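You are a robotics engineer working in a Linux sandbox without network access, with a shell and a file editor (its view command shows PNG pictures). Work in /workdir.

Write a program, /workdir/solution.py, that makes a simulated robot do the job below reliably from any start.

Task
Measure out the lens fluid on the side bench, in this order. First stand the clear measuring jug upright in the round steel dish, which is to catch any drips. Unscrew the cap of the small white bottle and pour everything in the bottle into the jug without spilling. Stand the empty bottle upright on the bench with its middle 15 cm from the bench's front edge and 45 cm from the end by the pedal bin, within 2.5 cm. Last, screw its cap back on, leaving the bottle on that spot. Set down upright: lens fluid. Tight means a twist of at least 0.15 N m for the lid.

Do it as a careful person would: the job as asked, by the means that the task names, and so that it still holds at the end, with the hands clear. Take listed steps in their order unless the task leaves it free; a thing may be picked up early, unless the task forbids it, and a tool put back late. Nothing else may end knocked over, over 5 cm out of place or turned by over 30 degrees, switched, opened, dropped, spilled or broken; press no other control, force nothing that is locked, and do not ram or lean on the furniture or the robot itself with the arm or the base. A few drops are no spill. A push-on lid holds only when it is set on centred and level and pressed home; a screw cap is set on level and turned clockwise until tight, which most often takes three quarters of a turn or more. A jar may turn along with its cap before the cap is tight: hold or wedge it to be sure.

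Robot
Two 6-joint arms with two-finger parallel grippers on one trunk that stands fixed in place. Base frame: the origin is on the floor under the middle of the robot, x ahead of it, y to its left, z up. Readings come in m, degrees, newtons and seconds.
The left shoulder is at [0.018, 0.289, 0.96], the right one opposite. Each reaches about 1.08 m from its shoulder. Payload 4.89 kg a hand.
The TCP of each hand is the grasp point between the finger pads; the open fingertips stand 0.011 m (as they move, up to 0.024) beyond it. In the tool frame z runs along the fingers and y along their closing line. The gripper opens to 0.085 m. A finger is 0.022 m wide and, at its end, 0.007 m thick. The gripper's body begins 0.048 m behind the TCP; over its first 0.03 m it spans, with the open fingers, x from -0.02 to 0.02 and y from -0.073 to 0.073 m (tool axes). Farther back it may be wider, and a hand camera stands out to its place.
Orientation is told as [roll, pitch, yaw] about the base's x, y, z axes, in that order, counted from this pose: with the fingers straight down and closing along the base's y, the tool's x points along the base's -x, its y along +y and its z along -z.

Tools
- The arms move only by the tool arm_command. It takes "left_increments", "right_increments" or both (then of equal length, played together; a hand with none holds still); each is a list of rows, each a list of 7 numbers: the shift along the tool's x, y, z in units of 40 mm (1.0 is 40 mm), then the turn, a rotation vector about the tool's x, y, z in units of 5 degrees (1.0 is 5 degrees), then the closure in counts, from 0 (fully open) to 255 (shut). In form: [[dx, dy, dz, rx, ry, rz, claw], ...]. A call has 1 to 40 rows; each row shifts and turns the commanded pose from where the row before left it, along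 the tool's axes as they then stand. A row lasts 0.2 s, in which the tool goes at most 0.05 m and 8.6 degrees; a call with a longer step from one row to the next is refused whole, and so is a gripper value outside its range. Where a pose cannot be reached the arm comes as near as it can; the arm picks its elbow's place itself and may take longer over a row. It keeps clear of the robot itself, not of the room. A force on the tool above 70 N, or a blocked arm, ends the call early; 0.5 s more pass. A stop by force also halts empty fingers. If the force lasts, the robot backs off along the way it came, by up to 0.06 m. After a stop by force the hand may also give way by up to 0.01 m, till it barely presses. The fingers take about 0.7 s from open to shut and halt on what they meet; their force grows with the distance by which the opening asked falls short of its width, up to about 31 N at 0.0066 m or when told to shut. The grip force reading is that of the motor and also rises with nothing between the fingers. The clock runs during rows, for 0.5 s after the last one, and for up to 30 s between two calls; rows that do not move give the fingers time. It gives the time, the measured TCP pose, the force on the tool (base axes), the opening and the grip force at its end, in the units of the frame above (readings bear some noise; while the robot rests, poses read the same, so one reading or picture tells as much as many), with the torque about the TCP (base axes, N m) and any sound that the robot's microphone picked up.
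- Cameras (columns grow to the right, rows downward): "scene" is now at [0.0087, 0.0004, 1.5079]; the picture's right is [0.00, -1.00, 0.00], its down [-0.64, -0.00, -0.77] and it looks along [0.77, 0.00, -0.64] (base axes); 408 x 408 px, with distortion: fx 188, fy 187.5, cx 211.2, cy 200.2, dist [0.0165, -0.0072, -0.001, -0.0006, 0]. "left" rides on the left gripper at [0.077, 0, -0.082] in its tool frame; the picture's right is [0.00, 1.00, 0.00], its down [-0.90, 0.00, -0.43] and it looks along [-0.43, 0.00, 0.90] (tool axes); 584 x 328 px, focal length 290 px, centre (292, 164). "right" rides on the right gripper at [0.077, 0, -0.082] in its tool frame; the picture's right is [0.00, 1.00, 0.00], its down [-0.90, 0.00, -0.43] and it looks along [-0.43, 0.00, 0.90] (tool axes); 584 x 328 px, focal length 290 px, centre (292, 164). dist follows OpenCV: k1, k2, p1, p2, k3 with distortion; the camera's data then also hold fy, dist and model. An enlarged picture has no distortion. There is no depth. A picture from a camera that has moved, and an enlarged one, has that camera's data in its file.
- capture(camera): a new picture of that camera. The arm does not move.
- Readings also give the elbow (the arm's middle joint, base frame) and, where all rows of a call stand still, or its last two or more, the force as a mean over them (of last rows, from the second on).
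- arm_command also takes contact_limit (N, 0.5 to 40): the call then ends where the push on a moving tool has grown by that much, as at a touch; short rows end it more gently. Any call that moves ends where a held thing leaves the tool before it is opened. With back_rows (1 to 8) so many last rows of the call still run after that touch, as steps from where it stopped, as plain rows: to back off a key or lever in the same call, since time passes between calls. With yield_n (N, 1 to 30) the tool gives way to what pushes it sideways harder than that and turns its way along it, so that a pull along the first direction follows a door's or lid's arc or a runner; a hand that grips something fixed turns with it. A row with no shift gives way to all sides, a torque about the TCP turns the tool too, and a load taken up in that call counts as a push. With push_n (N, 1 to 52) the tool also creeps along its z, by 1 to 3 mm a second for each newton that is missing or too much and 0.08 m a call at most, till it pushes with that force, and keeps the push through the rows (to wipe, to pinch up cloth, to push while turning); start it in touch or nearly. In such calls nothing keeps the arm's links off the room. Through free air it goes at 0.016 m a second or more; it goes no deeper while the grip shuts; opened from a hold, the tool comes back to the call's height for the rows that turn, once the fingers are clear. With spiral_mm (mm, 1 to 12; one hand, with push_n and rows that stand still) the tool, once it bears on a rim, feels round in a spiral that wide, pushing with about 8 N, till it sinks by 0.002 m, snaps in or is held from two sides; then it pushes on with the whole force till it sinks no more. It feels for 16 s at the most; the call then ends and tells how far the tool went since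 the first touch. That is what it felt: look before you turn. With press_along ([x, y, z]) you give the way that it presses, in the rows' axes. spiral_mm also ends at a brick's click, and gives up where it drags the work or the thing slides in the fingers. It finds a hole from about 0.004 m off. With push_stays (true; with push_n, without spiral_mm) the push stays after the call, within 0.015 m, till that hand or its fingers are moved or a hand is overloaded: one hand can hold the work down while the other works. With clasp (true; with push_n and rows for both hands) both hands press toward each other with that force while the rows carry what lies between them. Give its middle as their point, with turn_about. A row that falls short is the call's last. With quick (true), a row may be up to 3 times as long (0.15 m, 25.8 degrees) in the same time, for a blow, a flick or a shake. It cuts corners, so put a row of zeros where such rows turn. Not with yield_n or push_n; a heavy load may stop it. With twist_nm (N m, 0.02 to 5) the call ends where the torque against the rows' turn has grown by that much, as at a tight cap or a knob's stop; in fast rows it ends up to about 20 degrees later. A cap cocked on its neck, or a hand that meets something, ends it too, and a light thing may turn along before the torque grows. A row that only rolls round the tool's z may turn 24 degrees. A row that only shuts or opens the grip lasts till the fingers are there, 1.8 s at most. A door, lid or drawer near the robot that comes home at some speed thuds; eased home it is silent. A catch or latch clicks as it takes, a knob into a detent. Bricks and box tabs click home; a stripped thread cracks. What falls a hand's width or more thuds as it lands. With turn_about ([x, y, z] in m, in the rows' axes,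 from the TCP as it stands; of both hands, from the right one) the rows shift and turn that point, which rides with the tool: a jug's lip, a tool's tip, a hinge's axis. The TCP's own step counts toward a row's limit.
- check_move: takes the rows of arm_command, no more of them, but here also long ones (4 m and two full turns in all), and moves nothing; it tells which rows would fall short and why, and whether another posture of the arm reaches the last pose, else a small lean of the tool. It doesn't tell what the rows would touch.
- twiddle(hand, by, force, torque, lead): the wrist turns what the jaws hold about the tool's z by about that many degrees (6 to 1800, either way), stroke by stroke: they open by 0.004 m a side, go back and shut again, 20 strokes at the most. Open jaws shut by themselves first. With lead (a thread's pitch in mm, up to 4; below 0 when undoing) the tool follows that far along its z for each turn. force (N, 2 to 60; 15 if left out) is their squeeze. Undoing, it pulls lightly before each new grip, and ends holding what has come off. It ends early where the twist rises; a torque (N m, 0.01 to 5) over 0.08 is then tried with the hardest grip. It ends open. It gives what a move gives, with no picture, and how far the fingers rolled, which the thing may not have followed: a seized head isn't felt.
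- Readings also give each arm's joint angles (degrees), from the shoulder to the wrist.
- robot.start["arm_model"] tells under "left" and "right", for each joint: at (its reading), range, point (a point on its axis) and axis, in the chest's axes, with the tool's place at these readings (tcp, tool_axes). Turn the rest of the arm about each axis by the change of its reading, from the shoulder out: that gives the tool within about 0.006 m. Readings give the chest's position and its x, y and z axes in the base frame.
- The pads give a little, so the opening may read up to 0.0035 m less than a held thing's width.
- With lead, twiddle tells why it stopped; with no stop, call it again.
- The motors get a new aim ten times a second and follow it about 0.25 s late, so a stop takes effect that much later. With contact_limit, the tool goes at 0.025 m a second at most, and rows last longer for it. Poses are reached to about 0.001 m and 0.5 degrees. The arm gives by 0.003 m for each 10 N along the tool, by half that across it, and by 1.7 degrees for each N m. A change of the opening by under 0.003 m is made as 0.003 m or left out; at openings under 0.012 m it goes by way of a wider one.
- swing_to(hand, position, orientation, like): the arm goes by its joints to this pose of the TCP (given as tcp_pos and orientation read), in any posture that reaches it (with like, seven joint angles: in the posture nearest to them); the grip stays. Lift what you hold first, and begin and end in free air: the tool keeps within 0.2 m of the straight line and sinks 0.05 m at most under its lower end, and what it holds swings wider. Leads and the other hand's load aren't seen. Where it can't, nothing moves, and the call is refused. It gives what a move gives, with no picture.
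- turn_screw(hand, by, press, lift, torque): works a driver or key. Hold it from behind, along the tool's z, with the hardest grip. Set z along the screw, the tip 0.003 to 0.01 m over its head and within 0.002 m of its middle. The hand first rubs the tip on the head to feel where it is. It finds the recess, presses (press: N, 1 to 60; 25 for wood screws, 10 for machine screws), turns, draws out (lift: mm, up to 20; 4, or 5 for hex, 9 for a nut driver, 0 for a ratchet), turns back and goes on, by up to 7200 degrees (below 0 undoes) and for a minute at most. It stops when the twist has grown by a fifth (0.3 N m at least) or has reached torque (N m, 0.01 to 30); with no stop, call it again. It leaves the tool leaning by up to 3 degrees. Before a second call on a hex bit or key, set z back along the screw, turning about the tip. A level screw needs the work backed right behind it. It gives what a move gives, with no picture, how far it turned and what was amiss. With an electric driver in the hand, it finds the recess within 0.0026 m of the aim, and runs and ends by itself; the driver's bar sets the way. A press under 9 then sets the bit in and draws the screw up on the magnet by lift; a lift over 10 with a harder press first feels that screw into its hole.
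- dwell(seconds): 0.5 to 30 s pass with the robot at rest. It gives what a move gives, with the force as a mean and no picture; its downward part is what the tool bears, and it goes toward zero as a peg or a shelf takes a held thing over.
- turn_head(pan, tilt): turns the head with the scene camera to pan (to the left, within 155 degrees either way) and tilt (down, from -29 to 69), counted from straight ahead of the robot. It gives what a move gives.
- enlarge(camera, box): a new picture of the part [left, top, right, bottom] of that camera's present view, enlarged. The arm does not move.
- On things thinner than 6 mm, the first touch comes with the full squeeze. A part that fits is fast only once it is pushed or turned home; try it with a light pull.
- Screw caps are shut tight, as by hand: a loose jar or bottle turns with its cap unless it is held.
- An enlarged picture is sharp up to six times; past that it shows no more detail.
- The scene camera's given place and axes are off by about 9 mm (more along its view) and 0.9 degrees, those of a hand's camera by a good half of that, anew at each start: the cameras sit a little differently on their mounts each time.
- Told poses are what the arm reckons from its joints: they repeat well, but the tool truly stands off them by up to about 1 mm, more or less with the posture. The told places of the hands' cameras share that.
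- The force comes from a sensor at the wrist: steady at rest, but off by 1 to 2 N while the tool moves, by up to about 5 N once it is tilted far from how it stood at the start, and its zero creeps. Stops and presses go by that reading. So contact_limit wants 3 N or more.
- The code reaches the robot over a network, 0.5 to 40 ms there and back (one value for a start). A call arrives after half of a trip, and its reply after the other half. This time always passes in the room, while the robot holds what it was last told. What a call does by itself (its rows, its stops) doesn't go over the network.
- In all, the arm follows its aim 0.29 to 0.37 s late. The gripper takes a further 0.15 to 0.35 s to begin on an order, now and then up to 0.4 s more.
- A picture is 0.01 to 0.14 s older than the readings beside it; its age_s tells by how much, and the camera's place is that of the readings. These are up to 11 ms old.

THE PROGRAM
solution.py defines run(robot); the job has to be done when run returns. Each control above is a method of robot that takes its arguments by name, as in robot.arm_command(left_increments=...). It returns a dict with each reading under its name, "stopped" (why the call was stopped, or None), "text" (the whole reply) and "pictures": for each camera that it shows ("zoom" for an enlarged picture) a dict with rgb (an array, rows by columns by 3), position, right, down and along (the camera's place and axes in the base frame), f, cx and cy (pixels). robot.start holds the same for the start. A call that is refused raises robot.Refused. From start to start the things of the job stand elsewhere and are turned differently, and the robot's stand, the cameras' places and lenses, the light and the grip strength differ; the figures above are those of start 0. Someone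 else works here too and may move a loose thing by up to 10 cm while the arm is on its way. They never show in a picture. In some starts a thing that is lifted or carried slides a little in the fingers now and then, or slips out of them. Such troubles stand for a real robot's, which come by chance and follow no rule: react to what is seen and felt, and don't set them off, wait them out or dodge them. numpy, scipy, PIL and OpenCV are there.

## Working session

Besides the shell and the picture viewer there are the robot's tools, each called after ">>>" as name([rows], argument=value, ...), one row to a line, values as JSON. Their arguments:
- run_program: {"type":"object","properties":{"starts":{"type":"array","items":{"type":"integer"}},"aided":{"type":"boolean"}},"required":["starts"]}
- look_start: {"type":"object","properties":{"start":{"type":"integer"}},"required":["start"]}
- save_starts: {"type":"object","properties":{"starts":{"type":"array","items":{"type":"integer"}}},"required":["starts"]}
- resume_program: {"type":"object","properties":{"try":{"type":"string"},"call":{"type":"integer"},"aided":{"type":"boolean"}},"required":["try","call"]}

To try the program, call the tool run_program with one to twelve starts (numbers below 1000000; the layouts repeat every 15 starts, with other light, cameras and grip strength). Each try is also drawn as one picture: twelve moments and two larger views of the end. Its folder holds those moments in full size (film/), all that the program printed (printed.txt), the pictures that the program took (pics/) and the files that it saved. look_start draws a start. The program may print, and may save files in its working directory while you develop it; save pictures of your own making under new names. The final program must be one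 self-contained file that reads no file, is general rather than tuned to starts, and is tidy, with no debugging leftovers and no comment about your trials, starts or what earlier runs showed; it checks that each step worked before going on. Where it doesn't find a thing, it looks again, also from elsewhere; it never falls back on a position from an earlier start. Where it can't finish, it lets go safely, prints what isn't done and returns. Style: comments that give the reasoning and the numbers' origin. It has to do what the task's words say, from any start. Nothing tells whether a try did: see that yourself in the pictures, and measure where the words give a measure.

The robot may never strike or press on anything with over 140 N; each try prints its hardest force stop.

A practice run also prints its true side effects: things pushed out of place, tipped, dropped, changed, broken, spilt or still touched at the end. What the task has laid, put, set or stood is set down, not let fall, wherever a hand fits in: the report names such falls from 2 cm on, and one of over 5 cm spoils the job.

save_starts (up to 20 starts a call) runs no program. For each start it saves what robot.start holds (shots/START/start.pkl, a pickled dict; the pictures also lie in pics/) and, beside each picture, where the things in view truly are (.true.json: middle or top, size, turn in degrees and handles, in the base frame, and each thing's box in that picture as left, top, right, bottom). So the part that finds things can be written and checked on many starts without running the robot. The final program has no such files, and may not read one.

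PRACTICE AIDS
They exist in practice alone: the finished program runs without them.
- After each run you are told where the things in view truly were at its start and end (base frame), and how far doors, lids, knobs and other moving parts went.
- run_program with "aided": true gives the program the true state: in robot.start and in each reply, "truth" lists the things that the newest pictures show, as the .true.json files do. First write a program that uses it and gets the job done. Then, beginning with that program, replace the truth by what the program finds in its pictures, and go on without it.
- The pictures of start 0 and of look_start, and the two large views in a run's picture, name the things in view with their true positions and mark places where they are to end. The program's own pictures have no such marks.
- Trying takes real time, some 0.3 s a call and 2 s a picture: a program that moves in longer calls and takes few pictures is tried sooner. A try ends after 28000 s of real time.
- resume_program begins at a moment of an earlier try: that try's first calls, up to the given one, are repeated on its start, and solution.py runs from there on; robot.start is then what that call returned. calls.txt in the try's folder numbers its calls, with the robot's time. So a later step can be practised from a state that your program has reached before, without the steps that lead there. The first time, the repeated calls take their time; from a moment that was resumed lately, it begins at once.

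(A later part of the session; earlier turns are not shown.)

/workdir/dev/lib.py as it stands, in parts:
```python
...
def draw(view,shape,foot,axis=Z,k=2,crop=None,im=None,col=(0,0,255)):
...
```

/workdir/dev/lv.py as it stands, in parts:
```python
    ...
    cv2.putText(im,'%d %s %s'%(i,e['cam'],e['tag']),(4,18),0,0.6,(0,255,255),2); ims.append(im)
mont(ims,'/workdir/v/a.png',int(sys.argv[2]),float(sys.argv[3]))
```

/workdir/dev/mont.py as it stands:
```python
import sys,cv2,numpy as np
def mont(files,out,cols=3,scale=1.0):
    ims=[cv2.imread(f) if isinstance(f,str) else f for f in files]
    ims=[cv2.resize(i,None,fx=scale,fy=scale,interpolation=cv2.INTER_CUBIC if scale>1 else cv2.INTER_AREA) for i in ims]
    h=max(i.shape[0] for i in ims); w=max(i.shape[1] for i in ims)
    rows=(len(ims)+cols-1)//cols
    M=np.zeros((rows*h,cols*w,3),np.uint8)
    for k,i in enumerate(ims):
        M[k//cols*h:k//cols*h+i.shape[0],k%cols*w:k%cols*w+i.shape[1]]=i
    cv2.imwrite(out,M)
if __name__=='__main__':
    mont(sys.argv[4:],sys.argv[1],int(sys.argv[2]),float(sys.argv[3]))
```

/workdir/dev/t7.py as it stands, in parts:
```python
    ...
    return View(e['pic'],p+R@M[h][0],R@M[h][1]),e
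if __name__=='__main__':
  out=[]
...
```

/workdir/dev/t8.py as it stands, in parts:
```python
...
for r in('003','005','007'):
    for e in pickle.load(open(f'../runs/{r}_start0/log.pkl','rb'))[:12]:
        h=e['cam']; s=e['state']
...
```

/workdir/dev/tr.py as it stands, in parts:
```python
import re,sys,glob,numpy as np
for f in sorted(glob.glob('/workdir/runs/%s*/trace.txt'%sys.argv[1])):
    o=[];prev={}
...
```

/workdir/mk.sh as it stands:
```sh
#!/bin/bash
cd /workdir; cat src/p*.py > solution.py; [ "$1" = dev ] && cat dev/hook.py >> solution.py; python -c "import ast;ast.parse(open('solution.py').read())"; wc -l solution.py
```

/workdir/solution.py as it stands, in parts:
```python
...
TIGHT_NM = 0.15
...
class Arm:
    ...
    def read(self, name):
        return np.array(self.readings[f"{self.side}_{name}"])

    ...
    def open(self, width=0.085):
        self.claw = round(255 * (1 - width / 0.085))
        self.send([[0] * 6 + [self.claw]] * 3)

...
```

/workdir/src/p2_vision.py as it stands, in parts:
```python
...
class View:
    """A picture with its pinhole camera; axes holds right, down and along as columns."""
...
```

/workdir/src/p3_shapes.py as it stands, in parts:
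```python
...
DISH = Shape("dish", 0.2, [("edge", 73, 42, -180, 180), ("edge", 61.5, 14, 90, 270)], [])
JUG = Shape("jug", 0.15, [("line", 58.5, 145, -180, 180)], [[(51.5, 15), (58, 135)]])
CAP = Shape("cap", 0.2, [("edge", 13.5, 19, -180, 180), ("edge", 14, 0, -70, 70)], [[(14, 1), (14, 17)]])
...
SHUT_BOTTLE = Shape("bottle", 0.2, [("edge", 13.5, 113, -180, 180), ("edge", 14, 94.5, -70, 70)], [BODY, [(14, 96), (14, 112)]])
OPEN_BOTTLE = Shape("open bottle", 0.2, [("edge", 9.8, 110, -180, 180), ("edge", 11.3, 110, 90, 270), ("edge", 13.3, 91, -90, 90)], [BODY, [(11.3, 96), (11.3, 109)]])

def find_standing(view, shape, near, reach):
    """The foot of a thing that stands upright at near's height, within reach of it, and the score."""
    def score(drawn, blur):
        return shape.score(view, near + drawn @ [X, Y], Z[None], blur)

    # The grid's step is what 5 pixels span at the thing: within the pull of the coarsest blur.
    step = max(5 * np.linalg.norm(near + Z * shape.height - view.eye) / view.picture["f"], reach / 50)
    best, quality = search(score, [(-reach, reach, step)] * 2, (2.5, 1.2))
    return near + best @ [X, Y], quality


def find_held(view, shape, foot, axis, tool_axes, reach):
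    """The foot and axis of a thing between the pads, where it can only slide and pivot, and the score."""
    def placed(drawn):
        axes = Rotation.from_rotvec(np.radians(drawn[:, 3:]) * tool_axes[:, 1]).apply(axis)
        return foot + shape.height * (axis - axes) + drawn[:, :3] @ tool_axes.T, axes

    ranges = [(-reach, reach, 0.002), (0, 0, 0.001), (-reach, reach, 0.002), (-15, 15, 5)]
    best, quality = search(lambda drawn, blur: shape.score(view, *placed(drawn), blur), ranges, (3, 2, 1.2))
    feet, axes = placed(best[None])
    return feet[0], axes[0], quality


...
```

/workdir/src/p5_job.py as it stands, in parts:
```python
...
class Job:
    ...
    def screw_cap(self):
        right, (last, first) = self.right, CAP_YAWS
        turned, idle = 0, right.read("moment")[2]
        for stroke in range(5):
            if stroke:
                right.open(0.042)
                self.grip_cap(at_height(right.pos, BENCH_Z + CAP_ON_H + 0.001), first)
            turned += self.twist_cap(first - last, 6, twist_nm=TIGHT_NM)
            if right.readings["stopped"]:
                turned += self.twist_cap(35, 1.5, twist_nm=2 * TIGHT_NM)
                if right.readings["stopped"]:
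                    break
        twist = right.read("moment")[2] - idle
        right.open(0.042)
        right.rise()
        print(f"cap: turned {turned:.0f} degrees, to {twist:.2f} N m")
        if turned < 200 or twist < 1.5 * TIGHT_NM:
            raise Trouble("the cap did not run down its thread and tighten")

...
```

```bash
cd /workdir && grep '#' runs/014_start0/trace.txt | sed 's/find_//' | cut -c1-170; grep -E "^close_bottle" runs/014_start0/trace.txt | sed -E 's/ L \[[^R]*R / /; s/close_bottle.//' | head -44 | cut -c1-260
```

```text
   #0 measure_bench corner  q 0.73 [0.5886 0.4473 0.85  ] err [-1.4 -2.7  0. ] hd -0.18
   #1 stand_jug/locate/guesses standing dish q 0.19 [0.9581 0.1582 0.85  ] err [140.1 293.2   0. ] 
   #2 stand_jug/locate/guesses standing dish q 0.40 [ 0.8238 -0.1291  0.85  ] err [5.8 5.9 0. ] 
   #3 stand_jug/locate/guesses standing dish q 0.31 [ 0.8235 -0.1307  0.85  ] err [5.5 4.3 0. ] 
   #4 stand_jug/locate/guesses standing dish q 0.19 [ 0.7818 -0.7171  0.85  ] err [ -36.2 -582.1    0. ] 
   #5 stand_jug/locate standing dish q 0.52 [ 0.8171 -0.1336  0.85  ] err [-0.9  1.4  0. ] 
   #6 stand_jug/locate/guesses standing jug q 0.12 [0.8003 0.132  0.85  ] err [1.023e+02 5.020e+02 5.000e-01] 
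   #7 stand_jug/locate/guesses standing jug q 0.24 [ 0.6862 -0.1145  0.85  ] err [-11.8 255.5   0.5] 
   #8 stand_jug/locate/guesses standing jug q 0.30 [ 0.7022 -0.3675  0.85  ] err [4.2 2.5 0.5] 
   #9 stand_jug/locate/guesses standing jug q 0.12 [ 0.9431 -0.7681  0.85  ] err [ 245.1 -398.1    0.5] 
   #10 stand_jug/locate standing jug q 0.43 [ 0.6989 -0.3693  0.85  ] err [0.9 0.7 0.5] 
   #11 stand_jug/locate standing jug q 0.24 [ 0.6914 -0.3731  0.864 ] err [-6.6 -3.1 14.5] 
   #12 stand_jug spout  q 0.30 356.0 err None spout 356 err -4
   #13 carry_jug/close_in/sight standing jug q 0.35 [ 0.6997 -0.3688  0.85  ] err [1.7 1.2 0.5] 
   #14 carry_jug/close_in/sight standing dish q 0.35 [ 0.8195 -0.1339  0.85  ] err [1.5 1.1 0. ] 
   #15 stand_jug/locate standing dish q 0.40 [ 0.8168 -0.1344  0.85  ] err [-1.2  0.6  0. ] 
   #16 stand_jug/locate standing jug q 0.16 [ 0.796  -0.1445  0.85  ] err [-23.  -10.  -13.5] 
   #17 stand_jug/locate standing jug q 0.28 [ 0.8197 -0.1348  0.864 ] err [ 0.7 -0.2  0.5] 
   #18 fetch_bottle/locate/guesses standing bottle q 0.25 [0.8052 0.0251 0.85  ] err [180.2 -69.9   0. ] 
   #19 fetch_bottle/locate/guesses standing bottle q 0.50 [0.627  0.1033 0.85  ] err [2.  8.3 0. ] 
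   #20 fetch_bottle/locate/guesses standing bottle q 0.22 [ 0.9995 -0.5788  0.85  ] err [ 374.5 -673.8    0. ] 
   #21 fetch_bottle/locate/guesses standing bottle q 0.23 [ 0.9982 -0.5782  0.85  ] err [ 373.2 -673.2    0. ] 
   #22 stand_bottle/fetch_bottle/locate standing bottle q 0.42 [0.6254 0.0966 0.85  ] err [0.4 1.6 0. ] 
   #23 fetch_bottle/close_in/sight standing bottle q 0.44 [0.6254 0.0952 0.85  ] err [0.4 0.2 0. ] 
   #24 fetch_bottle/close_in/sight standing bottle q 0.44 [0.6249 0.0947 0.85  ] err [-0.1 -0.3  0. ] 
   #25 fetch_bottle/grip_bottle/sight standing bottle q 0.44 [0.6247 0.093  0.85  ] err [-0.3 -1.   0. ] 
   #26 stand_bottle/carry_bottle/watch_bottle held bottle q 0.57 [0.6276 0.0916 0.85  ] err [ 0.9 -1.6 -0. ] tilt 1.9/0
   #27 stand_bottle/carry_bottle/watch_bottle held bottle q 0.55 [0.6285 0.0916 0.8743] err [ 2.  -2.  -0.7] tilt 0.7/2
   #28 stand_bottle/carry_bottle/watch_bottle held bottle q 0.52 [0.6772 0.0568 0.8749] err [ 2.1 -2.1 -0.1] tilt 0.1/2
   #29 open_bottle/stand_bottle/sight standing bottle q 0.38 [0.6737 0.0583 0.85  ] err [-0.3 -0.7  0. ] 
   #30 stand_bottle/grip_bottle/sight standing bottle q 0.40 [0.673  0.0576 0.85  ] err [-1.  -0.4  0. ] 
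   #31 open_bottle/unscrew/sight standing cap q 0.49 [0.6732 0.06   0.9445] err [-0.8  2.   0. ] 
   #32 open_bottle/unscrew/sight standing open bottle q 0.33 [0.6732 0.0582 0.85  ] err [-0.8 -0.8  0. ] 
   #33 pour/watch_bottle held open bottle q 0.43 [0.6731 0.0585 0.8737] err [-0.1 -1.  -1.3] tilt 1.0/0
   #34 pour/watch_bottle held open bottle q 0.50 [0.6727 0.0588 1.0295] err [ 0.3 -0.7 -1.5] tilt 0.8/1
   #35 pour/sight standing jug q 0.23 [ 0.8204 -0.1336  0.864 ] err [1.4 0.9 0.5] 
   #36 pour/watch_bottle held open bottle q 0.53 [ 0.8401 -0.066   1.0244] err [ 1.7 -1.9 -1.6] tilt 0.5/1
   #37 pour/watch_bottle held open bottle q 0.46 [ 0.8472 -0.0453  1.0375] err [ 1.2 -0.4 -1.8] tilt 29.9/30
   #38 pour/watch_bottle held open bottle q 0.42 [ 0.8594 -0.0211  1.0644] err [ 0.6 -0.4 -1. ] tilt 59.9/60
   #39 pour/watch_bottle held open bottle q 0.45 [ 0.864  -0.0106  1.0945] err [ 0.8  0.5 -0.8] tilt 90.3/90
   #40 pour/watch_bottle held open bottle q 0.46 [ 0.8556 -0.031   1.1237] err [ 1.3 -0.2 -0.7] tilt 119.9/120
   #41 stand_bottle/carry_bottle/watch_bottle held open bottle q 0.40 [ 0.8385 -0.0641  1.0241] err [ 0.2 -0.3 -0.9] tilt 0.4/0
   #42 stand_bottle/carry_bottle/watch_bottle held open bottle q 0.49 [ 0.839  -0.065   1.0241] err [ 0.5 -0.9 -0.9] tilt 0.5/0
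   #43 stand_bottle/carry_bottle/watch_bottle held open bottle q 0.52 [ 0.7877 -0.0339  1.0243] err [ 0.4 -1.1 -0.7] tilt 0.4/0
   #44 stand_bottle/carry_bottle/watch_bottle held open bottle q 0.45 [ 0.7379 -0.0025  1.0252] err [-0.4  0.5  0.2] tilt 1.8/0
   #45 stand_bottle/carry_bottle/watch_bottle held open bottle q 0.40 [ 0.7371 -0.0022  0.8734] err [ 0.1 -0.1 -1.6] tilt 1.3/1
   #46 place_bottle/stand_bottle/sight standing open bottle q 0.31 [ 0.7351 -0.0022  0.85  ] err [-0.9  0.8  0. ] 
   #47 stand_bottle/grip_bottle/sight standing open bottle q 0.38 [ 0.7362 -0.002   0.85  ] err [-0.8 -0.   0. ] 
   #48 close_bottle/seat_cap held cap q 0.65 [ 0.6698 -0.4314  1.0223] err [ 0.7  0.6 -1.2] tilt 0.7/0
   #49 close_bottle/unscrew/sight standing cap q 0.54 [ 7.353e-01 -9.000e-04  9.445e-01] err [-0.7  1.1  0. ] 
   #50 close_bottle/unscrew/sight standing open bottle q 0.38 [ 0.7347 -0.0023  0.85  ] err [-1.3  0.7  0. ] 
   #51 close_bottle/seat_cap held cap q 0.30 [0.7487 0.0074 1.0172] err [ 9.3  5.4 -8.1] tilt 24.3/0
   #52 close_bottle/seat_cap held cap q 0.28 [0.7506 0.0069 1.0114] err [ 11.7   7.2 -14.7] tilt 20.5/0
seat_cap dwell 223.5 [0.6675, -0.4327, 1.0494] 30.0 0.0272 [0.0, -0.1, -0.1] 0.01  
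seat_cap arm_c 227.4 [0.7353, -0.0016, 1.0497] 30.1 0.0272 [0.1, -0.6, 0.0] -0.01  | cap [0.737, -0.001, 1.033] y87.0 t0 
seat_cap arm_c 229.3 [0.7343, -0.0035, 0.9949] 30.0 0.0272 [0.4, -0.3, -0.1] 0.01  | cap [0.736, -0.003, 0.979] y86.0 t0 
seat_cap dwell 230.3 [0.7343, -0.0035, 0.995] 30.0 0.0272 [0.1, -0.2, 0.5] 0.01  
seat_cap arm_c 233.7 [0.7349, -0.0031, 0.9733] 30.0 0.0272 [0.2, -0.1, 1.1] 0.01  | cap [0.736, -0.002, 0.957] y86.0 t0 stopped in row 14 (right hand): the force on the tool changed by as much as was asked; the commanded pose now lies on the row's line, as far
screw_cap/twist_cap arm_c 238.2 [0.735, -0.0022, 0.9722] -79.8 0.0272 [2.1, 3.9, 1.0] 0.03  | cap [0.736, -0.004, 0.956] y-23.0 t0 
screw_cap arm_c 240.7 [0.7356, -0.0009, 0.9722] -79.9 0.0425 [0.0, -0.1, 0.2] 0.0  | cap [0.736, -0.002, 0.956] y-23.0 t0 
screw_cap/grip_cap arm_c 242.0 [0.7356, -0.0009, 0.9722] -79.9 0.0425 [0.0, -0.3, 0.2] 0.0  
screw_cap/grip_cap arm_c 245.9 [0.734, -0.0033, 0.9713] 29.8 0.0425 [0.6, -0.1, -0.1] -0.01  
screw_cap/grip_cap arm_c 246.8 [0.7359, -0.0012, 0.9714] 29.7 0.0425 [0.3, -0.4, -0.2] 0.0  
screw_cap/grip_cap arm_c 248.5 [0.736, -0.0015, 0.9716] 29.7 0.0272 [0.8, -2.0, 0.7] -0.01  
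screw_cap/twist_cap arm_c 253.0 [0.7357, -0.0017, 0.9703] -80.2 0.0272 [2.7, -1.3, 2.4] 0.03  
screw_cap arm_c 254.7 [0.7357, -0.0016, 0.9692] -80.3 0.0425 [0.5, -0.2, -0.5] 0.0  
screw_cap/grip_cap arm_c 256.0 [0.7357, -0.0016, 0.9693] -80.3 0.0425 [0.7, -0.3, 0.0] 0.0  
screw_cap/grip_cap arm_c 259.9 [0.7358, -0.0012, 0.9693] 29.9 0.0425 [0.5, -0.2, -0.3] 0.0  
screw_cap/grip_cap arm_c 260.8 [0.7358, -0.0014, 0.971] 30.0 0.0425 [0.0, -0.5, -0.1] -0.01  
screw_cap/grip_cap arm_c 262.7 [0.736, -0.0017, 0.9713] 30.0 0.0275 [0.7, -1.8, 0.8] -0.02  
screw_cap/twist_cap arm_c 264.9 [0.736, -0.0018, 0.9709] -6.1 0.0275 [-0.1, -0.5, 1.1] -0.17  | cap [0.736, -0.002, 0.954] y-169.0 t0 stopped in row 8 (right hand): the torque grew by the amount asked; the commanded pose is now the measured one
screw_cap/twist_cap arm_c 270.1 [0.7357, -0.002, 0.9708] -22.3 0.0275 [0.9, -0.6, 0.3] 0.02  stopped in row 14 (right hand): the torque grew by the amount asked; the commanded pose is now the measured one
screw_cap arm_c 271.8 [0.7357, -0.002, 0.9708] -22.2 0.0425 [0.2, -0.2, 0.0] 0.0  
screw_cap arm_c 273.5 [0.7358, -0.0016, 1.0496] -22.2 0.0425 [0.2, -0.3, -0.6] -0.02  
unscrew arm_c 275.2 [0.7358, -0.0016, 1.0497] -22.2 0.0605 [0.8, 0.0, -0.2] -0.02  
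unscrew arm_c 277.8 [0.736, -0.0022, 1.0495] -80.0 0.0605 [0.1, -0.2, 0.5] 0.0  
unscrew/sight dwell 278.8 [0.736, -0.0022, 1.0493] -80.0 0.0605 [0.2, -0.4, 0.2] 0.0  
unscrew/grip_cap arm_c 280.6 [0.736, -0.0022, 1.0494] -80.0 0.0425 [0.6, -0.4, 0.0] 0.0  
unscrew/grip_cap arm_c 281.5 [0.7351, -0.0012, 1.0492] -80.0 0.0425 [0.3, -0.3, 0.1] 0.01  
unscrew/grip_cap arm_c 286.2 [0.7357, -0.0011, 0.97] -80.0 0.0425 [-0.2, -0.4, 0.4] 0.01  
unscrew/grip_cap arm_c 288.1 [0.7356, -0.0011, 0.9701] -80.0 0.0272 [-0.4, -0.4, 0.8] 0.01  
unscrew/twist_cap arm_c 291.6 [0.7355, -0.0018, 0.9713] 30.3 0.0272 [-0.4, -3.2, 1.1] -0.03  
unscrew/grip_cap arm_c 293.3 [0.7355, -0.0006, 0.9712] 30.1 0.0425 [0.9, -0.6, -0.2] 0.01  
unscrew/grip_cap arm_c 297.2 [0.7354, -0.0005, 0.9713] -80.0 0.0425 [1.0, -0.6, -0.3] 0.0  
unscrew/grip_cap arm_c 298.1 [0.7353, -0.0014, 0.9714] -80.0 0.0425 [0.4, -0.4, 0.6] 0.0  
unscrew/grip_cap arm_c 299.8 [0.7356, -0.0014, 0.9708] -80.0 0.0272 [1.0, -0.3, 0.7] 0.01  
unscrew/twist_cap arm_c 303.3 [0.7353, -0.0015, 0.9721] 29.9 0.0272 [0.3, -2.8, 0.2] -0.04  | cap [0.736, -0.002, 0.957] y35.0 t0 
unscrew/grip_cap arm_c 305.2 [0.7353, -0.0016, 0.9721] 29.9 0.0425 [0.6, -0.7, -0.1] 0.0  
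unscrew/grip_cap arm_c 309.1 [0.7357, -0.0014, 0.9724] -80.1 0.0425 [0.2, -0.7, -0.3] -0.01  
unscrew/grip_cap arm_c 310.0 [0.7357, -0.0005, 0.9715] -80.1 0.0425 [0.5, -0.4, 0.5] 0.0  
unscrew/grip_cap arm_c 311.9 [0.7356, -0.0007, 0.9718] -80.0 0.0275 [0.1, -0.6, 0.8] 0.0  
unscrew/twist_cap arm_c 315.4 [0.7351, -0.0013, 0.9731] 30.2 0.0275 [-0.5, -3.1, -0.4] 0.0  
unscrew arm_c 317.4 [0.7351, -0.0009, 0.9955] 30.0 0.0275 [0.5, -0.4, -0.7] -0.01  | cap [0.736, -0.001, 0.98] y145.0 t0 
unscrew arm_c 318.9 [0.7349, -0.0005, 1.0495] 30.0 0.0275 [0.0, -0.4, -0.2] -0.02  | cap [0.736, 0.0, 1.034] y145.0 t0 
unscrew/sight dwell 319.9 [0.735, -0.0005, 1.0494] 30.0 0.0275 [0.2, -0.5, -0.1] 0.0  
seat_cap dwell 321.1 [0.735, -0.0005, 1.0494] 30.0 0.0275 [-0.2, -0.4, -0.3] -0.01  
seat_cap arm_c 322.2 [0.7349, -0.0022, 1.0502] 30.0 0.0275 [0.0, -0.7, 0.0] -0.01  | cap [0.736, -0.002, 1.035] y145.0 t0 
```

```bash
cd /workdir
python - <<'E'
s=open('src/p5_job.py').read()
s=s.replace('''        turned, idle = 0, right.read("moment")[2]
''','''        turned, tight = 0, False
''')
s=s.replace('''                if right.readings["stopped"]:
                    break
        twist = right.read("moment")[2] - idle
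''','''                tight = "torque" in (right.readings["stopped"] or "")
                if tight:
                    break
''')
s=s.replace('''degrees, to {twist:.2f} N m")
        if turned < 200 or twist < 1.5 * TIGHT_NM:''','''degrees")
        if turned < 200 or not tight:''')
open('src/p5_job.py','w').write(s)
E
./mk.sh dev
```

```text
890 solution.py
```

>>> run_program(starts=[1,2,4,7,8,11,12,14], aided=true)

```text
start 1: the program ran to its end; ended at 282 s after 253 calls; force stops 0; side effects: spilled 62 ml or g; something was spilt; picture: runs/015_start1/film.png
truly, at the start (base frame, m): measuring jug middle [0.735, -0.37, 0.922], turned 180.0 degrees; steel parts dish middle [0.744, -0.158, 0.871], turned 87.0 degrees; lens fluid bottle middle [0.684, 0.101, 0.905], turned -138.0 degrees; side bench top [0.87, -0.2, 0.85], turned 180.0 degrees; lid middle [0.684, 0.101, 0.954], turned -138.0 degrees
truly, at the end (base frame, m): measuring jug middle [0.732, -0.161, 0.936], turned 179.0 degrees; steel parts dish middle [0.744, -0.158, 0.871], turned 87.0 degrees; lens fluid bottle middle [0.793, -0.003, 0.905], turned -138.0 degrees; side bench top [0.87, -0.2, 0.85], turned 180.0 degrees; lid middle [0.793, -0.003, 0.954], turned -79.0 degrees; clamp bar middle [0.8, 0.2, 0.858], turned -100.0 degrees; wire brush middle [0.81, 0.36, 0.87], turned -172.0 degrees; felt wax applicator middle [0.95, 0.02, 0.874], turned 180.0 degrees
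truly, parts that move: degreaser spray trigger turns from 0 (shut) to 20 (open) degrees: -0 at the start, -0 to -0 on the way, -0 at the end
poured: 0.74 N
cap: turned 272 degrees
bottle: 1 mm from its spot

start 2: the program ran to its end; ended at 105 s after 143 calls; force stops 0; side effects: none; picture: runs/015_start2/film.png
truly, at the start (base frame, m): measuring jug middle [0.673, -0.35, 0.922], turned -2.0 degrees; steel parts dish middle [0.881, -0.115, 0.871], turned 74.0 degrees; lens fluid bottle middle [0.846, 0.236, 0.905], turned 128.0 degrees; side bench top [0.82, -0.2, 0.85], turned -180.0 degrees
truly, at the end (base frame, m): steel parts dish middle [0.881, -0.115, 0.871], turned 74.0 degrees; lens fluid bottle middle [0.846, 0.236, 0.905], turned 128.0 degrees; side bench top [0.82, -0.2, 0.85], turned -180.0 degrees
truly, parts that move: degreaser spray trigger turns from 0 (shut) to 20 (open) degrees: -0 at the start, -0 to -0 on the way, -0 at the end
stand the jug in the dish: the jug is not where it was
stand the jug in the dish: the jug is not where it was
stand the jug in the dish: the jug is not where it was
NOT DONE: stand the jug in the dish; unscrew the cap; pour the fluid into the jug; stand the bottle on its spot; screw the cap on; leave the bottle on its spot, with the hands clear

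start 4: the program ran to its end; ended at 280 s after 256 calls; force stops 0; side effects: none; picture: runs/015_start4/film.png
truly, at the start (base frame, m): measuring jug middle [0.77, -0.411, 0.922], turned 0.0 degrees; steel parts dish middle [0.7, -0.208, 0.871], turned -97.0 degrees; lens fluid bottle middle [0.691, 0.011, 0.905], turned -167.0 degrees; side bench top [0.82, -0.25, 0.85], turned -180.0 degrees; lid middle [0.691, 0.011, 0.954], turned -167.0 degrees
truly, at the end (base frame, m): measuring jug middle [0.717, -0.211, 0.936], turned -1.0 degrees; steel parts dish middle [0.7, -0.208, 0.871], turned -97.0 degrees; lens fluid bottle middle [0.738, -0.051, 0.905], turned -166.0 degrees; side bench top [0.82, -0.25, 0.85], turned -180.0 degrees; lid middle [0.738, -0.051, 0.954], turned -111.0 degrees; clamp bar middle [0.75, 0.15, 0.858], turned -100.0 degrees; wire brush middle [0.76, 0.31, 0.87], turned -172.0 degrees; felt wax applicator middle [0.9, -0.03, 0.874], turned -180.0 degrees
truly, parts that move: degreaser spray trigger turns from 0 (shut) to 20 (open) degrees: -0 at the start, -0 to -0 on the way, -0 at the end
poured: 0.86 N
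cap: turned 272 degrees
bottle: 3 mm from its spot

start 7: the program ran to its end; ended at 300 s after 273 calls; force stops 0; side effects: none; picture: runs/015_start7/film.png
truly, at the start (base frame, m): measuring jug middle [0.672, -0.358, 0.922], turned 165.0 degrees; steel parts dish middle [0.816, -0.139, 0.871], turned 23.0 degrees; lens fluid bottle middle [0.734, 0.041, 0.905], turned -100.0 degrees; side bench top [0.82, -0.2, 0.85], turned -180.0 degrees
truly, at the end (base frame, m): measuring jug middle [0.803, -0.137, 0.936], turned 165.0 degrees; steel parts dish middle [0.816, -0.139, 0.871], turned 23.0 degrees; lens fluid bottle middle [0.734, 0.001, 0.905], turned -101.0 degrees; side bench top [0.82, -0.2, 0.85], turned -180.0 degrees; lid middle [0.734, 0.001, 0.954], turned -36.0 degrees; clamp bar middle [0.75, 0.2, 0.858], turned -100.0 degrees; wire brush middle [0.76, 0.36, 0.87], turned -172.0 degrees; felt wax applicator middle [0.9, 0.02, 0.874], turned -180.0 degrees
truly, parts that move: degreaser spray trigger turns from 0 (shut) to 20 (open) degrees: -0 at the start, -0 to -0 on the way, -0 at the end
stand the jug in the dish: the jug is not where it was
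poured: 1.28 N
cap: turned 272 degrees
bottle: 3 mm from its spot

start 8: the program ran to its end; ended at 278 s after 261 calls; force stops 0; side effects: none; picture: runs/015_start8/film.png
truly, at the start (base frame, m): measuring jug middle [0.747, -0.388, 0.922], turned 8.0 degrees; steel parts dish middle [0.671, -0.195, 0.871], turned -26.0 degrees; lens fluid bottle middle [0.776, -0.022, 0.905], turned -75.0 degrees; side bench top [0.82, -0.25, 0.85], turned -180.0 degrees
truly, at the end (base frame, m): measuring jug middle [0.689, -0.197, 0.936], turned 7.0 degrees; steel parts dish middle [0.671, -0.195, 0.871], turned -26.0 degrees; lens fluid bottle middle [0.745, -0.048, 0.905], turned -71.0 degrees; side bench top [0.82, -0.25, 0.85], turned -180.0 degrees; lid middle [0.745, -0.048, 0.954], turned -16.0 degrees; clamp bar middle [0.75, 0.15, 0.858], turned -100.0 degrees; felt wax applicator middle [0.9, -0.03, 0.874], turned -180.0 degrees; wire brush middle [0.76, 0.31, 0.87], turned -172.0 degrees
truly, parts that move: degreaser spray trigger turns from 0 (shut) to 20 (open) degrees: -0 at the start, -0 to -0 on the way, -0 at the end
poured: 0.43 N
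cap: turned 272 degrees
bottle: 1 mm from its spot

start 11: the program ran to its end; ended at 252 s after 272 calls; force stops 0; side effects: lens fluid tipped; lens fluid/cap is still touched; picture: runs/015_start11/film.png
truly, at the start (base frame, m): measuring jug middle [0.685, -0.37, 0.922], turned 180.0 degrees; steel parts dish middle [0.663, -0.171, 0.871], turned -82.0 degrees; lens fluid bottle middle [0.648, 0.26, 0.905], turned -22.0 degrees; side bench top [0.82, -0.2, 0.85], turned -180.0 degrees; lid middle [0.648, 0.26, 0.954], turned -22.0 degrees
truly, at the end (base frame, m): measuring jug middle [0.65, -0.173, 0.936], turned 179.0 degrees; steel parts dish middle [0.663, -0.171, 0.871], turned -82.0 degrees; lens fluid bottle middle [0.649, -0.032, 0.877], turned -75.0 degrees; side bench top [0.82, -0.2, 0.85], turned -180.0 degrees; lid middle [0.674, -0.433, 1.033], turned -49.0 degrees; felt wax applicator middle [0.9, 0.02, 0.874], turned -180.0 degrees; clamp bar middle [0.75, 0.2, 0.858], turned -100.0 degrees; sponge middle [0.72, -0.52, 0.866]; cover plate middle [0.98, 0.15, 0.854], turned -90.0 degrees; degreaser spray trigger middle [0.889, -0.54, 1.03], turned to -0.0 degrees (shut 0.0, open 20.0); wire brush middle [0.76, 0.36, 0.87], turned -172.0 degrees; degreaser spray middle [0.92, -0.54, 0.962], turned 0.0 degrees; bolt middle [0.9, -0.38, 0.859], turned 166.0 degrees; setting block middle [1.02, -0.1, 0.862], turned -90.0 degrees; sanding block middle [1.0, 0.33, 0.865], turned -160.0 degrees; tin of guard wax middle [1.1, 0.02, 0.86], turned -180.0 degrees
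truly, parts that move: degreaser spray trigger turns from 0 (shut) to 20 (open) degrees: -0 at the start, -0 to -0 on the way, -0 at the end
poured: 0.93 N
stand the bottle on its spot: stopped in row 6 (left hand): the held thing left the tool; the commanded pose is now the measured one
stand the bottle on its spot: the bottle has slipped from its place in the fingers
stand the bottle on its spot: the open bottle does not keep still
NOT DONE: stand the bottle on its spot; screw the cap on; leave the bottle on its spot, with the hands clear

start 12: the program ran to its end; ended at 311 s after 292 calls; force stops 0; side effects: spilled 61 ml or g; something was spilt; picture: runs/015_start12/film.png
truly, at the start (base frame, m): measuring jug middle [0.685, -0.37, 0.922], turned 180.0 degrees; steel parts dish middle [0.773, -0.133, 0.871], turned -85.0 degrees; lens fluid bottle middle [0.787, 0.018, 0.905], turned 176.0 degrees; side bench top [0.82, -0.2, 0.85], turned 180.0 degrees
truly, at the end (base frame, m): measuring jug middle [0.76, -0.129, 0.936], turned 158.0 degrees; steel parts dish middle [0.773, -0.133, 0.871], turned -85.0 degrees; lens fluid bottle middle [0.737, 0.002, 0.905], turned 170.0 degrees; side bench top [0.82, -0.2, 0.85], turned 180.0 degrees; lid middle [0.737, 0.002, 0.954], turned -131.0 degrees; clamp bar middle [0.75, 0.2, 0.858], turned -100.0 degrees; wire brush middle [0.76, 0.36, 0.87], turned -172.0 degrees; felt wax applicator middle [0.9, 0.02, 0.874], turned 180.0 degrees
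truly, parts that move: degreaser spray trigger turns from 0 (shut) to 20 (open) degrees: -0 at the start, -0 to -0 on the way, -0 at the end
stand the jug in the dish: stopped in row 8 (right hand): the held thing left the tool; the commanded pose is now the measured one
poured: 0.99 N
cap: turned 271 degrees
bottle: 7 mm from its spot

start 14: the program ran to its end; ended at 301 s after 290 calls; force stops 0; side effects: none; picture: runs/015_start14/film.png
truly, at the start (base frame, m): measuring jug middle [0.746, -0.37, 0.922], turned -167.0 degrees; steel parts dish middle [0.809, -0.173, 0.871], turned -86.0 degrees; lens fluid bottle middle [0.869, -0.015, 0.905], turned -65.0 degrees; side bench top [0.87, -0.2, 0.85], turned 180.0 degrees
truly, at the end (base frame, m): measuring jug middle [0.797, -0.18, 0.936], turned -167.0 degrees; steel parts dish middle [0.809, -0.173, 0.871], turned -86.0 degrees; lens fluid bottle middle [0.785, -0.006, 0.905], turned -68.0 degrees; side bench top [0.87, -0.2, 0.85], turned 180.0 degrees; lid middle [0.785, -0.006, 0.954], turned -9.0 degrees; clamp bar middle [0.8, 0.2, 0.858], turned -100.0 degrees; felt wax applicator middle [0.95, 0.02, 0.874], turned 180.0 degrees; wire brush middle [0.81, 0.36, 0.87], turned -172.0 degrees
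truly, parts that move: degreaser spray trigger turns from 0 (shut) to 20 (open) degrees: -0 at the start, -0 to -0 on the way, -0 at the end
stand the jug in the dish: the jug is not where it was
poured: 0.86 N
cap: turned 272 degrees
bottle: 5 mm from its spot
```

```bash
cd /workdir; for s in 1 12; do echo == $s; grep -E "^pour|# *[0-9]+ pour" runs/015_start$s/trace.txt | sed -E 's/ R \[[^|]*//; s/find_//' | grep -v dwell| cut -c1-190; done; echo == 11;  grep -A16 -m1 -E "^stand_bottle/carry_bottle/watch_bottle dwell (1[6-9]|2)[0-9]" runs/015_start11/trace.txt | sed -E 's/ R \[[^|]*//; s/find_//; s/stand_bottle.//' | cut -c1-210; echo == 12;  grep -B3 -A14 "left the tool" runs/015_start12/trace.txt | sed -E 's/ L \[[^R]*R / /; s/find_//' | cut -c1-190
```

```text
== 1
pour arm_c 143.3 L [0.7253, 0.0615, 0.8951] 0.0528 [-1.0, 1.1, 4.5]| cap [0.72, -0.431, 1.034] y-168.0 t0 
pour arm_c 144.4 L [0.725, 0.0627, 0.9195] 0.0528 [-0.9, 0.8, 2.8]| bottle [0.728, 0.061, 0.929] y-137.0 t0 
   #33 pour/watch_bottle held open bottle q 0.42 [0.729  0.0605 0.8739] err [ 0.  -0.1 -0.1] tilt 1.2/0
pour arm_c 148.6 L [0.7261, 0.062, 1.0759] 0.0528 [-1.0, 0.9, 2.4]| bottle [0.729, 0.06, 1.086] y-137.0 t1 
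   #34 pour/watch_bottle held open bottle q 0.47 [0.7272 0.0613 1.03  ] err [ 0.7  0.1 -1. ] tilt 2.9/1
pour arm_c 152.3 L [0.6903, -0.0435, 1.0752] 0.0528 [-0.7, 0.9, 3.7]| bottle [0.693, -0.045, 1.085] y-137.0 t2 
   #35 pour/sight standing jug q 0.18 [ 0.757  -0.0687  0.864 ] err [12.  92.5  0.5] 
pour arm_c 155.5 L [0.7729, 0.0003, 1.0705] 0.0528 [-1.6, 1.1, 3.0]| bottle [0.775, -0.001, 1.081] y-137.0 t2 
   #36 pour/watch_bottle held open bottle q 0.47 [ 0.7786 -0.0015  1.0259] err [-0.3  0.5  0.8] tilt 3.2/2
pour arm_c 162.2 L [0.7722, -0.0001, 1.0767] 0.0528 [-1.0, 0.3, 3.2]| bottle [0.773, -0.006, 1.085] y-141.0 t30 
   #37 pour/watch_bottle held open bottle q 0.45 [0.7833 0.0199 1.0366] err [ 1.5 -0.  -0.7] tilt 29.9/30
pour arm_c 167.4 L [0.7758, 0.0092, 1.0881] 0.0528 [-1.8, 0.1, 2.8]| bottle [0.775, 0.0, 1.093] y-155.0 t60 
   #38 pour/watch_bottle held open bottle q 0.42 [0.7957 0.0439 1.0651] err [ 0.9  0.7 -0.2] tilt 59.7/60
pour arm_c 172.4 L [0.7781, 0.0141, 1.0934] 0.0528 [-1.4, 0.8, 3.9]| bottle [0.777, 0.004, 1.093] y153.0 t90 
   #39 pour/watch_bottle held open bottle q 0.47 [0.801  0.0538 1.0936] err [0.3 0.2 0.4] tilt 90.2/90
pour arm_c 177.5 L [0.7718, -0.0006, 1.1015] 0.0528 [-2.0, 0.3, 3.7]| bottle [0.771, -0.01, 1.096] y104.0 t120 
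   #40 pour/watch_bottle held open bottle q 0.46 [0.7926 0.0336 1.1243] err [1.2 0.6 0.9] tilt 120.0/120
pour arm_c 182.6 L [0.7583, -0.0283, 1.1415] 0.0528 [-2.0, 0.9, 4.0]| bottle [0.759, -0.034, 1.133] y90.0 t150 
pour arm_c 192.9 L [0.7714, 0.0021, 1.0703] 0.0528 [-1.4, 1.1, 3.5]| bottle [0.774, 0.001, 1.08] y-137.0 t1 
== 12
pour arm_c 175.4 L [0.668, 0.0678, 0.8953] 0.0516 [1.7, 1.2, -5.8]| cap [0.666, -0.426, 1.034] y140.0 t0 
pour arm_c 176.5 L [0.6691, 0.0678, 0.9197] 0.0516 [2.0, 1.0, -7.1]| bottle [0.673, 0.066, 0.93] y171.0 t0 
   #44 pour/watch_bottle held open bottle q 0.42 [0.6727 0.0669 0.8743] err [0.1 0.7 0.3] tilt 0.5/0
pour arm_c 180.8 L [0.6695, 0.0674, 1.0759] 0.0516 [2.0, 1.2, -7.1]| bottle [0.674, 0.066, 1.086] y171.0 t0 
   #45 pour/watch_bottle held open bottle q 0.46 [0.6733 0.0666 1.0307] err [-0.4  1.3 -0.3] tilt 0.4/0
pour arm_c 184.3 L [0.715, -0.0177, 1.0756] 0.0516 [2.0, 1.6, -6.6]| bottle [0.719, -0.019, 1.086] y171.0 t1 
   #46 pour/sight standing jug q 0.16 [ 0.7864 -0.0497  0.864 ] err [14.3 84.2  0.5] 
pour arm_c 187.6 L [0.8009, 0.0197, 1.0687] 0.0516 [1.5, 1.1, -6.3]| bottle [0.805, 0.018, 1.079] y171.0 t1 
   #47 pour/watch_bottle held open bottle q 0.43 [0.8043 0.0189 1.0229] err [ 0.1  0.9 -0.1] tilt 0.8/1
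pour arm_c 194.3 L [0.8011, 0.018, 1.0768] 0.0516 [1.5, 1.2, -6.8]| bottle [0.803, 0.012, 1.086] y168.0 t30 
   #48 pour/watch_bottle held open bottle q 0.43 [0.8215 0.0346 1.0375] err [ 4.2 -0.8 -0.9] tilt 30.0/30
pour arm_c 199.6 L [0.7999, 0.0295, 1.087] 0.0516 [1.2, 0.8, -6.8]| bottle [0.801, 0.02, 1.092] y164.0 t60 
   #49 pour/watch_bottle held open bottle q 0.45 [0.8252 0.063  1.065 ] err [ 4.  -0.3  0.2] tilt 60.4/60
pour arm_c 204.7 L [0.803, 0.035, 1.0949] 0.0516 [1.2, 1.0, -6.9]| bottle [0.803, 0.024, 1.095] y157.0 t90 
   #50 pour/watch_bottle held open bottle q 0.42 [0.8233 0.0751 1.0958] err [-0.8  0.3  0.9] tilt 89.9/90
pour arm_c 209.8 L [0.8018, 0.0192, 1.1032] 0.0516 [1.8, 1.4, -7.0]| bottle [0.802, 0.01, 1.098] y147.0 t120 
   #51 pour/watch_bottle held open bottle q 0.42 [0.8217 0.0525 1.1264] err [-0.7 -0.6  0.9] tilt 120.0/120
pour arm_c 214.9 L [0.7882, -0.008, 1.1425] 0.0516 [1.7, 1.8, -7.3]| bottle [0.791, -0.014, 1.134] y141.0 t150 
pour arm_c 225.2 L [0.8015, 0.0198, 1.0691] 0.0516 [1.7, 1.0, -5.6]| bottle [0.806, 0.018, 1.079] y171.0 t0 
== 11
carry_bottle/watch_bottle dwell 197.7 L [0.6801, -0.1013, 1.0698] 0.0528 [-1.8, 2.2, -1.9]
   #43 carry_bottle/watch_bottle held open bottle q 0.38 [ 0.6845 -0.1032  1.0234] err [-0.1 -0.2 -1.6] tilt 0.6/1
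place_bottle/carry_bottle arm_c 198.9 L [0.6807, -0.1015, 1.0703] 0.0528 [-3.0, 2.4, -2.2]
carry_bottle/watch_bottle dwell 199.9 L [0.6806, -0.1016, 1.0705] 0.0528 [-2.4, 2.5, -2.3]
   #44 carry_bottle/watch_bottle held open bottle q 0.40 [ 0.6827 -0.1026  1.0238] err [ 0.5 -0.5 -2.2] tilt 2.1/0
place_bottle/carry_bottle arm_c 201.7 L [0.7102, -0.0509, 1.0696] 0.0528 [-2.5, 2.4, -2.5]| bottle [0.713, -0.053, 1.08] y-19.0 t2 
carry_bottle/watch_bottle dwell 202.7 L [0.7101, -0.051, 1.0694] 0.0528 [-2.3, 2.5, -2.3]
   #45 carry_bottle/watch_bottle held open bottle q 0.42 [ 0.7142 -0.053   1.0235] err [ 0.5  0.2 -1.5] tilt 0.7/2
place_bottle/carry_bottle arm_c 204.5 L [0.7394, -0.0009, 1.0694] 0.0528 [-2.4, 2.0, -1.6]| bottle [0.743, -0.003, 1.08] y-19.0 t2 
carry_bottle/watch_bottle dwell 205.5 L [0.7394, -0.0012, 1.0691] 0.0528 [-2.1, 1.9, -1.7]
   #46 carry_bottle/watch_bottle held open bottle q 0.42 [ 0.7428 -0.0029  1.0228] err [-0.   0.  -2.2] tilt 0.2/2
place_bottle/carry_bottle arm_c 207.3 L [0.7388, -0.0012, 0.976] 0.0209 [-1.9, 2.3, -1.4]| bottle [0.649, -0.032, 0.877] y-75.0 t90 stopped in row 6 (left hand): the held thing left the tool; the commanded pose
carry_bottle/watch_bottle dwell 208.3 L [0.739, -0.0012, 0.9759] 0.0 [-1.8, 2.9, -1.2]
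   #47 carry_bottle/watch_bottle held open bottle q 0.17 [0.7168 0.0093 0.9384] err [ 86.6  32.5 112.3] tilt 22.2/90
place_bottle/fetch_bottle arm_c 211.0 L [0.739, -0.0012, 0.976] 0.0851 [-2.0, 2.6, -1.2]
fetch_bottle/locate arm_c 213.0 L [0.6774, 0.0271, 1.0494] 0.0851 [-1.7, 2.6, -2.5]
fetch_bottle/locate arm_c 214.5 L [0.5904, 0.072, 1.1088] 0.0851 [-1.9, 1.4, -1.3]
== 12
stand_jug/carry_jug arm_c 25.9 [0.662, -0.4149, 0.9844] -40.9 0.0404 [-0.2, -0.3, 0.1] 0.02  
stand_jug/carry_jug arm_c 27.8 [0.662, -0.4149, 0.9845] -40.9 0.0048 [0.5, -0.2, -0.1] 0.03  
stand_jug/carry_jug arm_c 29.9 [0.6619, -0.4141, 1.0467] -40.9 0.0048 [0.2, -0.5, -1.7] 0.0  | jug [0.685, -0.371, 0.985] y179.0 t0 
stand_jug/carry_jug/close_in arm_c 32.0 [0.7048, -0.2784, 1.0472] -41.0 0.0 [-0.4, -0.7, -0.2] -0.01  | jug [0.74, -0.272, 0.926] y179.0 t5 stopped in row 8 (right hand): the held thing left
stand_jug arm_c 34.3 [0.7048, -0.2781, 1.0472] -40.9 0.0853 [-0.4, -0.6, -0.5] -0.01  | jug [0.74, -0.269, 0.922] y157.0 t0 
stand_jug/locate arm_c 36.2 [0.7004, -0.1359, 1.1269] 0.0 0.0853 [0.0, -0.7, -0.3] -0.01  
stand_jug/locate dwell 37.2 [0.7005, -0.136, 1.1273] -0.1 0.0853 [0.3, -0.3, -0.2] -0.01  
   #14 stand_jug/locate standing dish q 0.56 [ 0.774  -0.1358  0.85  ] err [ 1.  -2.8  0. ] 
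   #15 stand_jug/locate/guesses standing jug q 0.11 [0.8489 0.1212 0.85  ] err [ 96.9 395.3   0.5] 
   #16 stand_jug/locate/guesses standing jug q 0.23 [ 0.6302 -0.1148  0.85  ] err [-121.8  159.3    0.5] 
   #17 stand_jug/locate/guesses standing jug q 0.26 [ 0.7274 -0.2686  0.85  ] err [-24.5   5.5   0.5] 
   #18 stand_jug/locate/guesses standing jug q 0.13 [ 0.7837 -0.558   0.85  ] err [  31.7 -284.     0.5] 
stand_jug/locate arm_c 39.5 [0.7037, -0.2696, 1.1272] -0.1 0.0853 [0.1, -0.7, -0.3] 0.02  
stand_jug/locate dwell 40.6 [0.7037, -0.2691, 1.1271] -0.1 0.0853 [0.3, -0.6, -0.3] 0.03  
   #19 stand_jug/locate standing jug q 0.44 [ 0.753  -0.2759  0.85  ] err [ 1.1 -1.8  0.5] 
   #20 stand_jug/locate standing jug q 0.20 [ 0.7493 -0.2758  0.864 ] err [-2.7 -1.8 14.5] 
   #21 stand_jug spout  q 0.28 332.0 err None spout 332 err -5
stand_jug/carry_jug arm_c 42.9 [0.7037, -0.2691, 1.1271] -0.1 0.0404 [0.3, -0.4, -0.3] 0.02  
```

```bash
cd /workdir/dev && cat > lg.py <<'E'
# usage: lg.py cols scale run:sel,sel ...   (sel = index or substring of who)
from lib import *
SH={s.name:s for s in(DISH,JUG,CAP,SHUT_BOTTLE,OPEN_BOTTLE)}
def load(r): return pickle.load(open(glob.glob('/workdir/runs/%s'%r.replace('s','_start'))[0]+'/log.pkl','rb'))
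def render(e,label,k=1):
    v=View(e['pic'],e['eye'],e['axes']); r=e['res']
    if e['fn']=='find_standing': im=draw(v,SH[e['name']],r[0],k=k)
    elif e['fn']=='find_held': im=draw(v,SH[e['name']],r[0],r[1],k=k)
    else: im=cv2.resize(e['pic']['rgb'][...,::-1],None,fx=k,fy=k)
    cv2.putText(im,'%s q%.2f'%(label,r[-1]),(4,16),0,0.5,(0,255,255),1); return im[:int(328*k)] if im.shape[1]>im.shape[0] else cv2.resize(im,(int(328*k),)*2)
if __name__=='__main__':
    out=[]
    for a in sys.argv[3:]:
        r,sel=a.split(':'); sel=sel.split(',')
        for i,e in enumerate(load(r)):
            if any(str(i)==s if s.isdigit() else s in e['who'] for s in sel): out.append(render(e,'%s #%d %s'%(r,i,e['who'][-22:]),float(sys.argv[2])))
    mont(out,'/workdir/v/a.png',int(sys.argv[1]),1)
E
python lg.py 3 0.9 015s1:35,38,39,40,41 015s4:38,39,40,41 015s2:13 015s7:13 015s14:13
```

```text
(no output)
```

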